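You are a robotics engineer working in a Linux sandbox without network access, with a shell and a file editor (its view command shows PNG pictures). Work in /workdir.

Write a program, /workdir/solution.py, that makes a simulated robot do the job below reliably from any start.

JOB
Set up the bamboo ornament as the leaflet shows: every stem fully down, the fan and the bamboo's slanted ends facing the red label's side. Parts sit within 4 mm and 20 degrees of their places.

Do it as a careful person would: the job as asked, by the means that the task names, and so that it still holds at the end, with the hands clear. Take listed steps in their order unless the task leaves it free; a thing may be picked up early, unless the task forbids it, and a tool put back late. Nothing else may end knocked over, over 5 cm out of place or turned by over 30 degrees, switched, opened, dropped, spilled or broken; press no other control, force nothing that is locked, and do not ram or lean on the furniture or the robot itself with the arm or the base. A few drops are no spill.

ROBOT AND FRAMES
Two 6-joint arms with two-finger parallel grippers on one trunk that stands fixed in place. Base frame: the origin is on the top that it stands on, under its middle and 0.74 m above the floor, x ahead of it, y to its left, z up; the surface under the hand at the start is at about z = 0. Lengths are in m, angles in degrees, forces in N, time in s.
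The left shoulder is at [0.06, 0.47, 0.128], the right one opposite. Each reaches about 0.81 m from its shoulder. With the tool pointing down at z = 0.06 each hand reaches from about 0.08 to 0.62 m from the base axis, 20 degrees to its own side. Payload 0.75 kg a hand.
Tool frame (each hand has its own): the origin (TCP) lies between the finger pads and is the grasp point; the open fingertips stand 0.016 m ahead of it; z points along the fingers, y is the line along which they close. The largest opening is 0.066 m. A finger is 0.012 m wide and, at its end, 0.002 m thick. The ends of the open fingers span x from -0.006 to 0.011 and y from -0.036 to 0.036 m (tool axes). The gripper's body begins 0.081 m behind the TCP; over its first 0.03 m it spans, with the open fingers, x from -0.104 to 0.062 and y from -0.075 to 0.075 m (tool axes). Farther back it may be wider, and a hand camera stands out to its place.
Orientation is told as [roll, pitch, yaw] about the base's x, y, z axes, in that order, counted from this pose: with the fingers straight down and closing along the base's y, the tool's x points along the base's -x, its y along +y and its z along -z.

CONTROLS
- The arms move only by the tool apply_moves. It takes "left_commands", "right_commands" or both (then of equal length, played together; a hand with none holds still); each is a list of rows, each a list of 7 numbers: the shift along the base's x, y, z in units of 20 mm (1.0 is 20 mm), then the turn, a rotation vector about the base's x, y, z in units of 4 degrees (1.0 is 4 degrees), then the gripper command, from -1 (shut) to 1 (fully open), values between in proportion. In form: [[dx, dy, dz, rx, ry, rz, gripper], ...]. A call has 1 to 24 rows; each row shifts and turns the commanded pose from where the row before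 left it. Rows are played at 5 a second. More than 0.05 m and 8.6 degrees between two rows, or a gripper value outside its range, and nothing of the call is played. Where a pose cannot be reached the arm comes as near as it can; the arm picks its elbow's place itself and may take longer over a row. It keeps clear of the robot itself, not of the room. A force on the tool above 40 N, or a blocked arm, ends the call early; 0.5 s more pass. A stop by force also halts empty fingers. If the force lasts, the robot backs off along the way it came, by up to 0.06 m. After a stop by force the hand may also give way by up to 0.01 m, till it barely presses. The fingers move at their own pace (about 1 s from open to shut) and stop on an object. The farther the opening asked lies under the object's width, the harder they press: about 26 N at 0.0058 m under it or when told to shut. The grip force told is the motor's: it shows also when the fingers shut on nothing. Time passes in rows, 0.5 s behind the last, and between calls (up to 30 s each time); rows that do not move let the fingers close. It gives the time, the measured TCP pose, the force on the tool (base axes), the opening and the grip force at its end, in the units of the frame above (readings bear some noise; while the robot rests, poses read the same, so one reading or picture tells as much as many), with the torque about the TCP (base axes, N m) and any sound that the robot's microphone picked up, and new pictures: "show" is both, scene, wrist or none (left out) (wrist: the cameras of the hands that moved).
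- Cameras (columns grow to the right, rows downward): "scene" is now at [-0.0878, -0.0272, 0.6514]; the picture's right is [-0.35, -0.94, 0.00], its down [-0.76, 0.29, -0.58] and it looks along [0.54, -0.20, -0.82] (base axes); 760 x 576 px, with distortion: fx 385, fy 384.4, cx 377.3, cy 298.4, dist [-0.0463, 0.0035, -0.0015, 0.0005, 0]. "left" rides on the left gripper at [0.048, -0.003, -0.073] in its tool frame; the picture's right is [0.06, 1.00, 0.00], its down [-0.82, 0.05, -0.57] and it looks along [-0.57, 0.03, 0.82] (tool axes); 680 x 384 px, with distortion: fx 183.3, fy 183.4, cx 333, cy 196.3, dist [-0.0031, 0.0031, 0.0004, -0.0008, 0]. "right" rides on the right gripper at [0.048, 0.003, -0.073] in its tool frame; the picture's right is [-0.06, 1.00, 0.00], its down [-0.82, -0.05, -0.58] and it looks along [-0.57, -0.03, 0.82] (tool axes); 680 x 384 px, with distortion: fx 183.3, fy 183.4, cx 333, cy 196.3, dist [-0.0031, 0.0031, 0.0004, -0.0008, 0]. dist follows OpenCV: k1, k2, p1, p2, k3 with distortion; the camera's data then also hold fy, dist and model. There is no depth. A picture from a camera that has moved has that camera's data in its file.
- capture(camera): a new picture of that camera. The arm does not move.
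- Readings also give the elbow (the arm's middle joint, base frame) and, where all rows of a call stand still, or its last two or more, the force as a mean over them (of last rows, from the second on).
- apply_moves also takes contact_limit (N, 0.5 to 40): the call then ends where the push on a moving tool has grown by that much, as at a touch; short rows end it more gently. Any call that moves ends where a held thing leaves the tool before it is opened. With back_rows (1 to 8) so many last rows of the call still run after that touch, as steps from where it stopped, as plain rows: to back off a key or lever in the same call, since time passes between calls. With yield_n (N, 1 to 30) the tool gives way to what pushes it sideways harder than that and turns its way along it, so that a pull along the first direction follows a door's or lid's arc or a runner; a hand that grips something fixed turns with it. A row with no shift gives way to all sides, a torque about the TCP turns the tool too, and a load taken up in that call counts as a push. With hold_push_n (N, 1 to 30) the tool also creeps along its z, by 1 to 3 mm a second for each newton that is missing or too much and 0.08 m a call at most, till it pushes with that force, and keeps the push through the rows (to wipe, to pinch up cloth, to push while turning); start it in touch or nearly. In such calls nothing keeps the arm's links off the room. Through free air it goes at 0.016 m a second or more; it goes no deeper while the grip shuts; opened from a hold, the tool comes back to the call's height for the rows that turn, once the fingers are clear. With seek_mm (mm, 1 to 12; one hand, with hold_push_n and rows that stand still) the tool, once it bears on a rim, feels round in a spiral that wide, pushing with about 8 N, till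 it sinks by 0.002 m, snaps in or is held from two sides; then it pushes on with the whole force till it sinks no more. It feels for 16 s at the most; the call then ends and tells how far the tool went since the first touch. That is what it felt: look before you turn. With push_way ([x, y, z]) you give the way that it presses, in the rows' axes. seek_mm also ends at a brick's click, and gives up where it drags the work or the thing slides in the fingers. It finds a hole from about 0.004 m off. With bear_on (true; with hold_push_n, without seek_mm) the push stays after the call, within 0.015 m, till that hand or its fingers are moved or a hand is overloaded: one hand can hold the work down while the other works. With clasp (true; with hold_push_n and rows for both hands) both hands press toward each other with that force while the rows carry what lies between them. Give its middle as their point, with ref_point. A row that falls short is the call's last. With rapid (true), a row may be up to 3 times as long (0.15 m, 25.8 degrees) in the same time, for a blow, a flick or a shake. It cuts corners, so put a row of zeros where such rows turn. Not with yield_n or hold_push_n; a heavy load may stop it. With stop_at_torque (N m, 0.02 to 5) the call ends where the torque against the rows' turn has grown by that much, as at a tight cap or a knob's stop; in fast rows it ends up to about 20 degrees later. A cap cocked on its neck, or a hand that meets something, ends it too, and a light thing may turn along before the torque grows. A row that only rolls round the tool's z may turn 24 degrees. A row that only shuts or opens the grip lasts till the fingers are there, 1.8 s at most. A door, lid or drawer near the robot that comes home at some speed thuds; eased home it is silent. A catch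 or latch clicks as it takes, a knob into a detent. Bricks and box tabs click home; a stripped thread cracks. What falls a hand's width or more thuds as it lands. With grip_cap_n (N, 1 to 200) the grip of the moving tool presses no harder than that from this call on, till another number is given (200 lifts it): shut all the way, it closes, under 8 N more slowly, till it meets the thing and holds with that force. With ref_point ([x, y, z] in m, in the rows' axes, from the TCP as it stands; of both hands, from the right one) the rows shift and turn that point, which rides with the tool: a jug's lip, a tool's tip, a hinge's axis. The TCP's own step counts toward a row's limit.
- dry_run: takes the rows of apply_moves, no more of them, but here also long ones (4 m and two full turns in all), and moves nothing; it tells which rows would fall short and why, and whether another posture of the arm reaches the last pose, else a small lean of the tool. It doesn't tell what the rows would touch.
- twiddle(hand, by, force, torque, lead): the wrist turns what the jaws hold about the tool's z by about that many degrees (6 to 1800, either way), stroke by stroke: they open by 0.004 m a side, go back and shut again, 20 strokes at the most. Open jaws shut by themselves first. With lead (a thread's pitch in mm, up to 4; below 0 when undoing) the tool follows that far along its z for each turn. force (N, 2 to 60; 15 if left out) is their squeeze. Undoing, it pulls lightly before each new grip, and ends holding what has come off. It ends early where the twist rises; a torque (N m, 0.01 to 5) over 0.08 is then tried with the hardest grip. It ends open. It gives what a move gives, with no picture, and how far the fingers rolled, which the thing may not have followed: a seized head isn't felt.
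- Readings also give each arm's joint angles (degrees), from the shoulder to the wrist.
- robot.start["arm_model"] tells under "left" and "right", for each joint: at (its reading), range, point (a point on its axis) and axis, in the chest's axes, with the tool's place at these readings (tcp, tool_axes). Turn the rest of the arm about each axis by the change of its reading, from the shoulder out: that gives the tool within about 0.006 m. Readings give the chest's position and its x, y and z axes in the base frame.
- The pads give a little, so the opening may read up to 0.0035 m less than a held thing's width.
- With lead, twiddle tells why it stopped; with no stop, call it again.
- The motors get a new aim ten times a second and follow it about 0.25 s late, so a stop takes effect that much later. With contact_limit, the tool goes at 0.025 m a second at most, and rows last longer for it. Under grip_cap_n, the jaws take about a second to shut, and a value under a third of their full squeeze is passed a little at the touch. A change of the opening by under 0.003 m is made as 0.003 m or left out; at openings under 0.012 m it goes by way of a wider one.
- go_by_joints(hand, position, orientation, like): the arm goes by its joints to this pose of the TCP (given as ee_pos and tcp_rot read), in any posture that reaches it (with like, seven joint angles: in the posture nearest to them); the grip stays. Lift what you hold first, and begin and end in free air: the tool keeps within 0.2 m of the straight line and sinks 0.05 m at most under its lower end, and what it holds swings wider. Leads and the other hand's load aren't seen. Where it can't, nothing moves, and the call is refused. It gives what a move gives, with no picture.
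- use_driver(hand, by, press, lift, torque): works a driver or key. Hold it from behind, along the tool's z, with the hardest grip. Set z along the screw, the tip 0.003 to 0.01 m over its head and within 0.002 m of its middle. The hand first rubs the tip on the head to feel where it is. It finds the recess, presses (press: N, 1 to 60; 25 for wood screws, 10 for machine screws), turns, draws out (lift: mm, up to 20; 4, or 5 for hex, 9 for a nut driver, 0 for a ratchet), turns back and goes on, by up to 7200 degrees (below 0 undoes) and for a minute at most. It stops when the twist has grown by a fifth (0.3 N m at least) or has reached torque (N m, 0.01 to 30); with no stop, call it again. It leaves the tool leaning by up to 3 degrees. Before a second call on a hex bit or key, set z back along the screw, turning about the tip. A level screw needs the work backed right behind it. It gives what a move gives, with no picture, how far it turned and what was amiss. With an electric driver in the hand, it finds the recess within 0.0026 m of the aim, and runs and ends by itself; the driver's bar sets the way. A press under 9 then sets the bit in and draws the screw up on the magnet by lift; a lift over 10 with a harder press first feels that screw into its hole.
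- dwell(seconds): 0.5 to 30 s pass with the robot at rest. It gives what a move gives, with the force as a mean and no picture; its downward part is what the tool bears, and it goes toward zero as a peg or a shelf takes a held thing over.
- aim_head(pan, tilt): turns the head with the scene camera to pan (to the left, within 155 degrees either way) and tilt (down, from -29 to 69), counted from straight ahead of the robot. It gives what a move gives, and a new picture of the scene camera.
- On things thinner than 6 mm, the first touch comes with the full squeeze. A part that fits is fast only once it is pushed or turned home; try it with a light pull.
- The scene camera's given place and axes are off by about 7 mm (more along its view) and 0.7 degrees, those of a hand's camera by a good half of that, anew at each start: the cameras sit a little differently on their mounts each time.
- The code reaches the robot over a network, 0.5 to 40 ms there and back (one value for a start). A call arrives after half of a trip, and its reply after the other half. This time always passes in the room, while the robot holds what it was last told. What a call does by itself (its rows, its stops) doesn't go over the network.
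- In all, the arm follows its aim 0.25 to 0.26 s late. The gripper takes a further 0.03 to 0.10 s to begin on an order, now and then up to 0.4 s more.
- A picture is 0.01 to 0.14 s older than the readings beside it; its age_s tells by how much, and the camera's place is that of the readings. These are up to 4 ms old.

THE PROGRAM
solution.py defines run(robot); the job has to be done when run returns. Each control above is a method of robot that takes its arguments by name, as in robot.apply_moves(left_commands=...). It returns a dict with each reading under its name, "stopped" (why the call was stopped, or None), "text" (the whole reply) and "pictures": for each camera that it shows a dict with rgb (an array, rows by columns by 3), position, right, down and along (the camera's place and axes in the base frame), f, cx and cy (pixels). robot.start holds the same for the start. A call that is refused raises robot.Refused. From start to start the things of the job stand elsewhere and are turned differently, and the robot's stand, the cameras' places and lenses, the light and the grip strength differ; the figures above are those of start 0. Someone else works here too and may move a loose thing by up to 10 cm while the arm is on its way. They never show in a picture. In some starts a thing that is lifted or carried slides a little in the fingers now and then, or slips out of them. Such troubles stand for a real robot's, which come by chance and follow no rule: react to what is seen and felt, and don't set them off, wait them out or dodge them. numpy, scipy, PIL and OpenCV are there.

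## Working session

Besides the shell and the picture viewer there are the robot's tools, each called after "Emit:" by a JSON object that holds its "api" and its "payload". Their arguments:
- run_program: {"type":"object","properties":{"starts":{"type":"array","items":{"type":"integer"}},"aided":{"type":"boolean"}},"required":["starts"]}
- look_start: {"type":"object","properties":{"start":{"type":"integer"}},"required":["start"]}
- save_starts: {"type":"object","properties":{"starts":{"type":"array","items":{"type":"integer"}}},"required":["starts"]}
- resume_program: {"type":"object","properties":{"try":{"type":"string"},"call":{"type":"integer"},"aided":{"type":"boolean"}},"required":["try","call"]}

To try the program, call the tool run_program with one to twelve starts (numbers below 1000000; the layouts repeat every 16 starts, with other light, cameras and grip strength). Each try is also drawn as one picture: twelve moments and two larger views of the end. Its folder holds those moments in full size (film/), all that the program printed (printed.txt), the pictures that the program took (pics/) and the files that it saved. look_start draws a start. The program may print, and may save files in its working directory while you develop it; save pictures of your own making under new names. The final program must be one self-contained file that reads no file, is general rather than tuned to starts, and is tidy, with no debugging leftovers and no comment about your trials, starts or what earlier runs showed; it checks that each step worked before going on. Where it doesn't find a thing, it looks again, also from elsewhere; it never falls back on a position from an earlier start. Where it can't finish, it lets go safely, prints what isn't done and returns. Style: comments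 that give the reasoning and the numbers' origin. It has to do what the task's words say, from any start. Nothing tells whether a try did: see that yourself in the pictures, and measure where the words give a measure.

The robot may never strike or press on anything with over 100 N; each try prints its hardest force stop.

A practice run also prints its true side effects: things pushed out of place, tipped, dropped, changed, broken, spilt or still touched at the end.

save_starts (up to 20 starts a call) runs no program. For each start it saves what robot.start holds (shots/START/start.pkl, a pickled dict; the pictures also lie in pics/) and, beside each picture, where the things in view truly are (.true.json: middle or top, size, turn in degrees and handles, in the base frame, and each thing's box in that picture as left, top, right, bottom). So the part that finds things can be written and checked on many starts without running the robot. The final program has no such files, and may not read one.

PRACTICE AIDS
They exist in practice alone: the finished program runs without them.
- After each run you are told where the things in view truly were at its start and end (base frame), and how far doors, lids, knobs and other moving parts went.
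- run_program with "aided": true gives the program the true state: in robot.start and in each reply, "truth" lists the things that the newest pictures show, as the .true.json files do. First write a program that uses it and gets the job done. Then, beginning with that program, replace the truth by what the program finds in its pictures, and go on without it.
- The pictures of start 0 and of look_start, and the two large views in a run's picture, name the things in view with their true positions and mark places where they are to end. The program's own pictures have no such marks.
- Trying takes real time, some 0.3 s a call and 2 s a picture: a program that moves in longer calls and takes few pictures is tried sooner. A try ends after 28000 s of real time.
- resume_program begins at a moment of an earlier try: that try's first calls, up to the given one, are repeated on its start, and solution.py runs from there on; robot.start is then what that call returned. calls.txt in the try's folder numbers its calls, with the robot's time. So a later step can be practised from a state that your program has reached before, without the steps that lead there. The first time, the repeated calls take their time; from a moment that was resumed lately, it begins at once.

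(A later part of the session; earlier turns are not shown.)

```bash
cd /workdir; ls; wc -l src/*.py dev/*.py *.py; cat build.sh; cat src/a_head.py src/b_kin.py
```

```text
an3.py
an4.py
an5.py
build.sh
cal1.py
cal2.py
cal3.py
dev
dv.py
fake.py
geo.py
grip1.py
lib.py
mont.py
pics
runs
shots
solution.py
src
start0
t1.py
t10.py
t11.py
t12.py
t13.py
t14.py
t15.py
t16.py
t2.py
t3.py
t4.py
t5.py
t6.py
t7.py
t8.py
t9.py
tip1.py
tl.py
v
vis0.py
    86 src/a_head.py
   137 src/b_kin.py
    88 src/bb_looks.py
   189 src/c_parts.py
   197 src/d_arm.py
   185 src/e_view.py
    71 src/f_scene.py
   272 src/g_find.py
   139 src/h_plan.py
    33 dev/base.py
    22 dev/e1.py
    36 dev/e2.py
    30 dev/e3.py
   117 dev/e4.py
    79 dev/e5.py
    59 dev/kin.py
    14 dev/util.py
    11 an3.py
    17 an4.py
    26 an5.py
    41 cal1.py
    40 cal2.py
    36 cal3.py
     7 dv.py
    20 fake.py
     9 geo.py
    32 grip1.py
    86 lib.py
    12 mont.py
   950 solution.py
    38 t1.py
     8 t10.py
    13 t11.py
    36 t12.py
    11 t13.py
    13 t14.py
    13 t15.py
    11 t16.py
    29 t2.py
     5 t3.py
     5 t4.py
    13 t5.py
    17 t6.py
     9 t7.py
    23 t8.py
    33 t9.py
    16 tip1.py
     8 tl.py
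    50 vis0.py
  3392 total
#!/bin/bash
# build.sh extra files...
cd /workdir; export LC_ALL=C; cat src/*.py "$@" > solution.py
from collections import namedtuple

import cv2
import numpy as np
from scipy.ndimage import map_coordinates
from scipy.optimize import least_squares
from scipy.sparse.csgraph import dijkstra
from scipy.spatial.distance import cdist
from scipy.spatial.transform import Rotation

MM, DEG = 1e-3, np.pi / 180
X, Y, Z = np.eye(3)


class Trouble(Exception):
    """A step did not work; the caller looks again and tries anew."""


# ---------------------------------------------------------------- poses
# A pose is a 4 x 4 matrix. All helpers also take stacks of them.

def pose(rotation=np.eye(3), position=(0, 0, 0)):
    rotation, position = np.asarray(rotation, float), np.asarray(position, float)
    T = np.zeros(np.broadcast_shapes(rotation.shape[:-2], position.shape[:-1]) + (4, 4))
    T[..., :3, :3], T[..., :3, 3], T[..., 3, 3] = rotation, position, 1
    return T


def shift(position):
    return pose(position=position)


def along(axis, distance):
    return shift(np.multiply.outer(distance, axis))


def turn(axis, angle):
    return twist(np.multiply.outer(angle, np.r_[0, 0, 0, axis]))


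def twist(step):
    """The pose of a shift (first three numbers) and a rotation vector (last three)."""
    step = np.asarray(step, float)
    rotation = Rotation.from_rotvec(step[..., 3:].reshape(-1, 3)).as_matrix()
    return pose(rotation.reshape(step.shape[:-1] + (3, 3)), step[..., :3])


def inverse(T):
    back = np.swapaxes(T[..., :3, :3], -1, -2)
    return pose(back, -(back @ T[..., :3, 3:])[..., 0])


def carry(T, points):
    """Points (..., n, 3) given in the frame T, in the frame that T is given in."""
    return points @ np.swapaxes(T[..., :3, :3], -1, -2) + T[..., None, :3, 3]


def difference(start, end):
    """The shift and the rotation vector, in base axes, that lead from one pose to another."""
    rotation = end[..., :3, :3] @ np.swapaxes(start[..., :3, :3], -1, -2)
    vector = Rotation.from_matrix(rotation.reshape(-1, 3, 3)).as_rotvec()
    return np.concatenate([end[..., :3, 3] - start[..., :3, 3],
                           vector.reshape(rotation.shape[:-2] + (3,))], -1)


def norm(v):
    return np.linalg.norm(v, axis=-1)


def unit(v):
    return v / (norm(v)[..., None] + 1e-12)


def wrapped(angle):
    return (angle + np.pi) % (2 * np.pi) - np.pi


def heading(T):
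    return np.arctan2(T[..., 1, 0], T[..., 0, 0])


def grid(*axes):
    """All combinations of the given values, one in each row."""
    return np.stack(np.meshgrid(*axes, indexing="ij"), -1).reshape(-1, len(axes)).astype(float)


# ---------------------------------------------------------------- the arm's geometry
# Link lengths and the upper arm's crank are those of robot.start["arm_model"]. The joint limits
# are its ranges less a reserve; the wrist is kept bent one way, clear of its singular posture,
# so that every tool pose has one posture and the robot's own choice agrees with ours.
UPPER_ARM, CRANK, FOREARM, WRIST_TO_TCP = 0.30594, 11.31 * DEG, 0.3, 0.19974
SHOULDERS = {"left": np.array([0.06, 0.47, 0.128]), "right": np.array([0.06, -0.47, 0.128])}
LOWEST = np.array([-165, -96, 22, -162, 14, -162]) * DEG
HIGHEST = np.array([165, 65, 170, 162, 120, 162]) * DEG
WIDEST = 0.066


def links(q, shoulder):
    """Tool pose, elbow and wrist for joint angles q (..., 6)."""
    upper = turn(Z, q[..., 0]) @ turn(Y, q[..., 1] + CRANK)
    fore = upper @ turn(Y, q[..., 2] - CRANK)
    tool = fore @ turn(Z, q[..., 3]) @ turn(Y, q[..., 4]) @ turn(Z, q[..., 5])
    elbow = shoulder + UPPER_ARM * upper[..., :3, 2]
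    wrist = elbow + FOREARM * fore[..., :3, 2]
    tool[..., :3, 3] = wrist + WRIST_TO_TCP * tool[..., :3, 2]
    return tool, elbow, wrist


def posture(tool, shoulder):
    """Joint angles for tool poses, and how far they keep from the limits (below 0: no way)."""
    wrist = tool[..., :3, 3] - WRIST_TO_TCP * tool[..., :3, 2] - shoulder
    waist = np.arctan2(wrist[..., 1], wrist[..., 0])
    cosine = (norm(wrist) ** 2 - UPPER_ARM ** 2 - FOREARM ** 2) / (2 * UPPER_ARM * FOREARM)
    bend = np.arccos(np.clip(cosine, -1, 1))
    lean = (np.arctan2(norm(wrist[..., :2]), wrist[..., 2])
            - np.arctan2(FOREARM * np.sin(bend), UPPER_ARM + FOREARM * np.cos(bend)))
    hand = turn(Y, -lean - bend) @ turn(Z, -waist) @ tool
    q = np.stack([waist, lean - CRANK, bend + CRANK,
                  np.arctan2(hand[..., 1, 2], hand[..., 0, 2]),
                  np.arccos(np.clip(hand[..., 2, 2], -1, 1)),
                  np.arctan2(hand[..., 2, 1], -hand[..., 2, 0])], -1)
    return q, np.minimum(q - LOWEST, HIGHEST - q).min(-1)


def tool_facing(azimuth, tilt):
    """The tool tilted from straight down toward an azimuth, its camera on the lower side."""
    return turn(Z, azimuth) @ turn(Y, np.pi - np.asarray(tilt))


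# The gripper as balls (x, y, z, radius in mm, tool axes), from the task's figures and from
# pictures of one hand taken by the other. A finger is a wedge: (z, from x, to x, thickness).
FINGER = [(15, -3, 8, 2.5), (10, -4.5, 9.5, 4), (4, -7, 11.5, 6), (-3, -9.5, 13.5, 8.5),
          (-12, -13, 16.5, 11.5), (-23, -17, 20, 15.5), (-35, -22, 24, 19.5),
          (-47, -25, 27, 23), (-65, -21, 22, 26)]
FINGER_BALLS = MM * np.array([(x, t / 2, z, t / 2) for z, x0, x1, t in FINGER for x in
                              np.linspace(x0 + t / 2, x1 - t / 2, 3 if z < 0 else 4)])
BODY_BALLS = MM * np.array(
    [(x, y, -86, 12) for x in (-11, 12) for y in np.linspace(-66, 66, 9)]      # finger rail
    + [(-30, y, -86, 12) for y in (-18, 0, 18)] + [(-50, 0, -100, 16)]        # bracket
    + [(-86, 0, -116, 33), (48, 0, -82, 19), (32, 0, -92, 12)]                # both cameras
    + [(-10, 0, -113, 33), (-5, 0, -145, 32), (0, 0, -175, 34), (0, 0, -200, 36)])  # to the wrist


def gripper_balls(opening):
    """(n, 4) in tool axes, the fingers first."""
    finger = FINGER_BALLS + [0, opening / 2, 0, 0]
    return np.vstack([finger, finger * [1, -1, 1, 1], BODY_BALLS])


def arm_balls(q, shoulder, on_tool):
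    """Centres (..., n, 3) and radii (n) of the whole arm, with the given balls on its tool."""
    tool, elbow, wrist = links(q, shoulder)
    fore = np.linspace(0, 0.86, 7)[:, None]
    upper = np.linspace(0.45, 0.85, 4)[:, None]
    centres = np.concatenate([carry(tool, on_tool[:, :3]),
                              elbow[..., None, :] * (1 - fore) + wrist[..., None, :] * fore,
                              shoulder * (1 - upper) + elbow[..., None, :] * upper], -2)
    return centres, np.r_[on_tool[:, 3], [0.045] * 7, [0.055] * 4]


# ---------------------------------------------------------------- obstacles

class Solid:
    """A box with rounded upright edges; fully rounded, a cylinder. Sizes in mm, in its frame.
    Its top may be cut off at a slant, down by `slant` mm toward -y, or be domed."""

    def __init__(self, frame, x, y, z, rounding=0.0, slant=0.0, dome=0.0):
        spans = MM * np.array([x, y, z], float)
        self.half = (spans[:, 1] - spans[:, 0]) / 2
        self.frame = frame @ shift(spans.mean(1))
        self.rounding, self.slant, self.dome = rounding * MM, slant * MM, dome * MM
        self.extent = np.abs(self.frame[:3, :3]) @ self.half

    def distance(self, points):
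        local = (points - self.frame[:3, 3]) @ self.frame[:3, :3]
        beyond = np.abs(local) - self.half
        side = corner_distance(beyond[:, 0], beyond[:, 1], self.rounding)
        distance = corner_distance(side, beyond[:, 2], self.dome)
        if self.slant:
            normal = unit(np.array([0, -self.slant, 2 * self.half[1]]))
            distance = np.maximum(distance, (local - self.half) @ normal)
        return distance


def corner_distance(a, b, radius):
    a, b = a + radius, b + radius
    return np.hypot(np.maximum(a, 0), np.maximum(b, 0)) + np.minimum(np.maximum(a, b), 0) - radius


def cylinder(frame, radius, z, **top):
    return Solid(frame, (-radius, radius), (-radius, radius), z, radius, **top)


AMPLE = 0.03  # gaps are not worked out beyond this


def gaps(centres, radii, solids, balls=None):
    """The gap between each ball and the nearest solid, or the nearest of some other balls."""
    points = centres.reshape(-1, 3)
    size = np.broadcast_to(radii, centres.shape[:-1]).ravel()
    gap = np.full(len(points), AMPLE)
    columns = np.ascontiguousarray(points.T)

    def within(middle, extent):
        near = np.flatnonzero(np.abs(columns[2] - middle[2]) < size + (extent[2] + AMPLE))
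        for i in (1, 0):
            near = near[np.abs(columns[i, near] - middle[i]) < size[near] + (extent[i] + AMPLE)]
        return near

    for solid in solids:
        near = within(solid.frame[:3, 3], solid.extent)
        if len(near):
            gap[near] = np.minimum(gap[near], solid.distance(points[near]) - size[near])
    if balls is not None:
        others, other_radii = balls
        low, high = (others - other_radii[:, None]).min(0), (others + other_radii[:, None]).max(0)
        near = within((low + high) / 2, (high - low) / 2)
        for some in np.array_split(near, len(near) // 4000 + 1):
            apart = cdist(points[some], others) - other_radii
            gap[some] = np.minimum(gap[some], apart.min(1) - size[some])
    return gap.reshape(centres.shape[:-1])
```

```bash
cd /workdir; cat src/bb_looks.py src/c_parts.py
```

```text
# ---------------------------------------------------------------- how things look
# Each pixel gets a bit for every colour that it could be. The ranges of hue (degrees), saturation
# and brightness hold about nine in ten pixels of that surface, in light and in shade.
COLOUR_RANGES = [
    ((46, 102), (0.56, 1), (14, 170)),    # bamboo
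    ((74, 140), (0.2, 0.64), (8, 160)),   # pine needles, the kale's outer leaves
    ((25, 48), (0.85, 1), (60, 255)),     # the fan
    ((-2, 12), (0.55, 1), (30, 255)),     # berries, the fan's sun, the label
    ((-23, -1), (0.3, 0.95), (40, 255)),  # plum blossom
    ((-80, -22), (0.3, 1), (25, 255)),    # kale
    ((10, 29), (0.33, 0.85), (18, 175)),  # stems
    ((27, 62), (0.22, 0.84), (100, 255)),  # light wood, the bamboos' cut
    ((-120, 240), (0, 0.25), (125, 255)),  # paper, the base's top
    ((5, 45), (0.3, 0.8), (30, 215)),     # the leaflet's brown pictures
    ((-120, 240), (0, 1), (0, 75))]       # holes, deep shade, the robot
GREEN, NEEDLES, GOLD, RED, PINK, PURPLE, BROWN, WOOD, PALE, PRINT, DARK, OPEN = (
    1 << bit for bit in range(len(COLOUR_RANGES) + 1))  # OPEN: not covered by the own fingers
PART_COLOURS = GREEN | NEEDLES | GOLD | RED | PINK | PURPLE


def colour_bits(rgb):
    hsv = cv2.cvtColor(cv2.GaussianBlur(rgb.astype(np.float32), (3, 3), 0.6), cv2.COLOR_RGB2HSV)
    hsv[..., 0] = (hsv[..., 0] + 120) % 360 - 120
    bits = np.zeros(rgb.shape[:2], np.uint16)
    for bit, ranges in enumerate(COLOUR_RANGES):
        bits |= (cv2.inRange(hsv, *zip(*ranges)) > 0).astype(np.uint16) << bit
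    return bits


def ring(radius, z, count=24, slope=0.0, start=0.0):
    angle = (np.arange(count) + start) * 2 * np.pi / count
    x, y = radius * np.cos(angle), radius * np.sin(angle)
    return np.c_[x, y, z + slope * y]


class Look:
    """A thing's appearance, given in mm in its own frame.
    Patches are bits of its surface, for finding it: each has a place, an area (as a vector along
    its normal), the colours that speak for it and those that say nothing. They come in numbered
    sections, which all count alike.
    Points around it are such that its main colour has to end before them.
    Pieces are convex hulls of points, whose outlines serve to measure it. `rough` says how far
    the real outline strays from theirs; one with a `normal` is a flat face, seen from that side."""

    Piece = namedtuple("Piece", "points colours rough normal")

    def __init__(self, colour=0):
        self.colour = colour
        self.points, self.areas, self.around = np.zeros((3, 0, 3), np.float32)
        self.good, self.idle, self.sections = np.zeros((3, 0), np.uint16)
        self.pieces = []

    def add_patches(self, section, points, areas, good, idle=0):
        self.sections = np.append(self.sections, np.full(len(points), section))
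        self.points = np.vstack([self.points, MM * points], dtype=np.float32)
        self.areas = np.vstack([self.areas, np.broadcast_to(areas, points.shape)], dtype=np.float32)
        self.good = np.append(self.good, np.full(len(points), good, np.uint16))
        self.idle = np.append(self.idle, np.full(len(points), idle, np.uint16))

    def add_around(self, *points):
        self.around = np.vstack([self.around, *(MM * np.array(p) for p in points)], dtype=np.float32)

    def add_piece(self, points, colours, rough, normal=None):
        colours = np.broadcast_to(colours, len(points)).astype(np.uint16)
        self.pieces.append(self.Piece(MM * points, colours, rough * MM, normal))

    def add_round_patches(self, section, profile, count, good, idle=0, keep=None):
        """Of the surface turned from a profile [(z, radius)], a ring of them every 7 mm or so."""
        for (z0, r0), (z1, r1) in zip(profile, profile[1:]):
            rings = max(1, round(np.hypot(z1 - z0, r1 - r0) / 7))
            for n in range(rings):
                z, r = z0 + (z1 - z0) * (n + 0.5) / rings, r0 + (r1 - r0) * (n + 0.5) / rings
                start = 0.382 * len(self.points) / count  # staggered by the golden angle
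                points = ring(max(r - 1, 0), z, count, start=start)
                areas = ring(z1 - z0, r0 - r1, count, start=start)
                kept = keep(points) if keep else slice(None)
                self.add_patches(section, points[kept], areas[kept] * 2 * np.pi * r / count / rings,
                                 good, idle)

    def add_flat_patches(self, section, frame, x, y, step, good, idle=0):
        """Of a rectangle in the x-y plane of a frame (whose position is in mm as well)."""
        counts = [max(1, round((high - low) / step)) for low, high in (x, y)]
        points = grid(*(np.linspace(low, high, 2 * count + 1)[1::2]
                        for (low, high), count in zip((x, y), counts)), [0])
        area = (x[1] - x[0]) * (y[1] - y[0]) / len(points)
        self.add_patches(section, carry(frame, points), area * frame[:3, 2], good, idle)


# ---------------------------------------------------------------- the ornament
# Sizes in mm, measured on the parts. The base's frame lies on the table under its middle with
# the red label toward -y. A part's frame lies in its foot with z along its stem; the fan and the
# bamboos' slanted ends face its -y, so a part in its place is turned just like the base.
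BASE_HALF, BASE_TOP, RIM_TOP, HOLE_FLOOR = 75, 65, 68, 35
STEM, CANE = 5.8, 13.8  # radii of the sprigs' stems and of the bamboos
HOLES = MM * np.array([(17, 5), (-17, 5), (0, 40), (-51, 44), (51, 44),
                       (55, -8), (-55, -8), (28, -46), (-28, -46)])
HOLE_RADII = MM * np.array([14.4] * 3 + [6.4] * 6)
HOLE_MOUTHS = np.c_[HOLES, np.full(len(HOLES), BASE_TOP * MM)]


CUT = 40  # the slanted end drops this far from the back to the front
STEM_PROFILE = [(0, 4.6), (1.5, STEM), (52, STEM)]


class Kind:
    """A sort of part: a round stem up to the neck, and above it a head of the given radius."""

    faced, depth = False, None

    def __init__(self, name, length, neck, stem, head, colour):
        self.name, self.length, self.neck, self.stem, self.head = name, length, neck, stem, head
        self.colour, self.look = colour, Look(colour)
        self.heart = (neck + length) / 2  # the middle of what has that colour

    def add_stem(self, head_colours):
        # Its lowest 30 mm may be in a hole, so wood says nothing there.
        self.look.add_round_patches(0, [(0, STEM), (30, STEM)], 4, BROWN, head_colours | WOOD)
        self.look.add_round_patches(0, [(30, STEM), (52, STEM)], 5, BROWN, head_colours)
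        self.look.add_piece(np.vstack([ring(r, z) for z, r in STEM_PROFILE]), BROWN | DARK, 0.15)

    def stem_balls(self):
        return [(0, 0, z, self.stem) for z in np.arange(self.stem, self.neck, self.stem + 3)]


class Bamboo(Kind):
    faced = True

    def __init__(self, name, length):
        super().__init__(name, length, length - CUT, CANE, CANE, GREEN)
        self.heart = length / 2 - 5
        slope, middle = CUT / 2 / CANE, length - CUT / 2
        normal = unit(np.array([0, -slope, 1]))
        waist = (self.neck + 15) / 2
        self.look.add_round_patches(0, [(0, CANE), (30, CANE)], 4, GREEN, WOOD | PALE)
        self.look.add_round_patches(0, [(30, CANE), (waist, CANE)], 5, GREEN)
        self.look.add_round_patches(1, [(waist, CANE), (self.neck - 10, CANE)], 5, GREEN)
        self.look.add_round_patches(2, [(self.neck - 10, CANE), (length, CANE)], 10, GREEN,
                                    keep=lambda p: p[:, 2] < middle + slope * p[:, 1] - 2)
        self.look.add_patches(2, ring(11.6, middle, 14, slope), 60 * normal, WOOD | PALE)
        self.look.add_patches(2, ring(5.5, middle, 6, slope), 60 * normal, WOOD | BROWN | PRINT, DARK)
        self.look.add_around(ring(CANE + 8, 45, 5), ring(8, length + 2, 6, slope), ring(8, length + 15, 6))
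        rim = ring(CANE, middle, 24, slope)
        self.look.add_piece(np.vstack([ring(CANE - 1.2, 0), ring(CANE, 1.5), rim]),
                            np.repeat([GREEN | DARK, GREEN | DARK, GREEN | DARK | WOOD | PALE], 24), 0.15)
        self.look.add_piece(rim, WOOD | PALE, 0.3, normal)

    def solids(self, frame):
        return [cylinder(frame, CANE, (0, self.length), slant=CUT)]

    def balls(self):
        """(n, 4) in the part's frame, the foot first."""
        return MM * np.array(self.stem_balls() + [(0, 0, self.neck + 2, CANE),
                                                  (0, 4, self.length - 22, 11), (0, 8, self.length - 8, 7)])


class Sprig(Kind):
    """Its head is given as a profile [(z, radius)]."""

    def __init__(self, name, profile, colour, other_colours=0, rough=1.8):
        super().__init__(name, profile[-1][0], profile[0][0], STEM, max(r for _, r in profile), colour)
        self.add_stem(colour | other_colours)
        profile = [(self.neck, 0)] + profile + [(self.length, 0)]
        self.look.add_round_patches(1, profile[:4], 7, colour | other_colours)
        self.look.add_round_patches(2, profile[3:], 7, colour, other_colours)
        self.look.add_around(ring(self.head + 7, self.heart, 8), ring(6, self.length + 8, 3),
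                             ring(12, self.neck - 10, 3))
        self.look.add_piece(np.vstack([ring(r, z) for z, r in profile[1:-1]]), colour | other_colours, rough)

    def solids(self, frame):
        return [cylinder(frame, STEM, (0, self.neck + 4)),
                cylinder(frame, self.head, (self.neck, self.length), dome=7)]

    def balls(self):
        end = min(self.head, (self.length - self.neck) / 2)
        return MM * np.array(self.stem_balls() + [
            (0, 0, z, self.head) for z in np.linspace(self.neck + end, self.length - end, 4)])


class Fan(Kind):
    """A plate, `depth` thick either way: a sector of 40 mm radius and 86 degrees from the stem's
    top, with a red sun on both faces."""

    faced, depth = True, 3

    def __init__(self, name):
        super().__init__(name, 90, 56, STEM, 27, GOLD)
        self.add_stem(GOLD | RED)
        self.heart = 76
        radius, angle = grid([15, 22, 29, 36], np.linspace(-36, 36, 6) * DEG).T
        arc = np.linspace(-43, 43, 9) * DEG
        rim = np.c_[40 * np.sin(arc), 0 * arc, 50 + 40 * np.cos(arc)]
        for side in (-1, 1):
            points = np.c_[radius * np.sin(angle), 0 * angle + 2 * side, 50 + radius * np.cos(angle)]
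            sun = np.hypot(points[:, 0], points[:, 2] - 76) < 7.3
            areas = np.outer(radius * 1.75, side * Y)
            self.look.add_patches(1, points[~sun], areas[~sun], GOLD, RED)
            self.look.add_patches(2, ring(4, 0, 5)[:, [0, 2, 1]] + [0, 2 * side, 76], 30 * side * Y, RED)
        self.look.add_patches(1, rim, 35 * (rim - 50 * Z) / 40, GOLD, WOOD)
        self.look.add_around(rim * 1.2 - 10 * Z, grid([-12, 12], [-12, 12], [76]), ring(18, 52, 4))
        plate = np.vstack([rim, [(-5, 0, 55), (5, 0, 55)]])
        self.look.add_piece(np.vstack([plate - 2 * Y, plate + 2 * Y]), GOLD, 0.6)

    def solids(self, frame):
        thick = (-self.depth, self.depth)
        return [cylinder(frame, STEM, (0, self.neck)), Solid(frame, (-16, 16), thick, (self.neck, 90)),
                Solid(frame, (-self.head, self.head), thick, (68, 85))]

    def balls(self):
        return MM * np.array(self.stem_balls() + [(0, 0, 68, 9)]
                             + [(x, 0, 85 - x * x / 60, 6) for x in range(-22, 23, 11)])


SHORT, MIDDLE, TALL = Bamboo("short bamboo", 125), Bamboo("middle bamboo", 155), Bamboo("tall bamboo", 185)
PINE = Sprig("pine sprig", [(60, 4), (78, 12.5), (95, 14), (114, 13.5), (128, 7)], NEEDLES)
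BERRY = Sprig("berry sprig", [(61, 7), (69, 12.5), (90, 13), (108, 12.5), (117, 6)], RED)
PLUM = Sprig("plum blossom sprig", [(62, 7), (69, 11), (95, 11.5), (116, 11), (125, 6)], PINK)
KALE = Sprig("kale rosette", [(50, 15), (58, 20), (66, 21), (72, 15), (76, 8)], PURPLE, NEEDLES, 1.2)
FAN = Fan("gold fan")
ORDER = [SHORT, MIDDLE, TALL, PINE, PINE, BERRY, PLUM, FAN, KALE]  # the leaflet's, and HOLES'


def block_look(half_x, half_y, height):
    """The outline of a wooden block and of its top."""
    look = Look(WOOD)
    look.add_around(grid([-half_x - 8, half_x + 8], np.linspace(-half_y, half_y, 5), [height]),
                    grid(np.linspace(-half_x, half_x, 5), [-half_y - 8, half_y + 8], [height]))
    top = grid([-half_x, half_x], [-half_y, half_y], [height])
    look.add_piece(np.vstack([top, top * [1, 1, 0]]), WOOD | PALE | BROWN | GOLD, 0.5)
    look.add_piece(top, WOOD | PALE, 0.25, Z)
    return look


def base_look():
    look = block_look(BASE_HALF, BASE_HALF, RIM_TOP)
    for quarter in range(4):
        side = turn(Z, quarter * 90 * DEG)
        wall = side @ shift(-BASE_HALF * Y) @ turn(X, 90 * DEG)
        look.add_flat_patches(0, side @ shift(RIM_TOP * Z), (-75, 68), (-74, -68), 14, WOOD, PART_COLOURS)
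        look.add_flat_patches(1, side @ shift(BASE_TOP * Z), (-62, 62), (-66, -56), 20, PALE | WOOD, PART_COLOURS)
        look.add_flat_patches(2, wall, (-75, 75), (2, 14), 20, WOOD | GOLD | BROWN)
        look.add_flat_patches(3, wall, (-24, 24), (24, 44), 12, WOOD | GOLD | BROWN if quarter else RED)
    for mouth, radius in zip(HOLE_MOUTHS / MM, HOLE_RADII / MM):
        look.add_patches(4, mouth + ring(0.5 * radius, 0, 3), 50 * Z, DARK | BROWN | PART_COLOURS)
        look.add_piece(mouth + ring(radius, 0), 0, 0.1, Z)  # no colour: just darker than around
    return look


STAND_TOP, STAND_FLOOR = 28, 6


def stand_look(half_x, half_y):
    look = block_look(half_x, half_y, STAND_TOP)
    look.add_flat_patches(0, shift(STAND_TOP * Z), (-half_x, half_x), (-half_y, half_y), 11,
                          WOOD, PART_COLOURS | BROWN)
    return look


# The leaflet's frame lies in the middle of its lower edge, its face toward -y.
LEAFLET_HALF, LEAFLET_SLOPE, LEAFLET_LEAN = 210, 300, 28 * DEG


def leaflet_look():
    """Its three brown pictures, and the blank paper around them."""
    look, sheet = Look(), shift([-5, 0, 0]) @ turn(X, 90 * DEG - LEAFLET_LEAN)
    for x, y in ((92, 190), (20, 120)), ((-12, 55), (25, 55)), ((-188, -128), (168, 212)):
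        look.add_flat_patches(0, sheet, x, y, 14, PRINT, PART_COLOURS)
    for x, y in (((-205, 205), (3, 14)), ((66, 84), (14, 125)), ((196, 208), (14, 280)),
                 ((-40, -22), (14, 135)), ((-208, -198), (14, 240)), ((-205, -120), (226, 238)),
                 ((-205, 205), (140, 148))):
        look.add_flat_patches(1, sheet, x, y, 16, PALE)
    return look


BASE_LOOK, LEAFLET_LOOK = base_look(), leaflet_look()
STANDS = [(83, 64), (64, 64)]  # half sizes of the bamboos' and of the sprigs' stand
```

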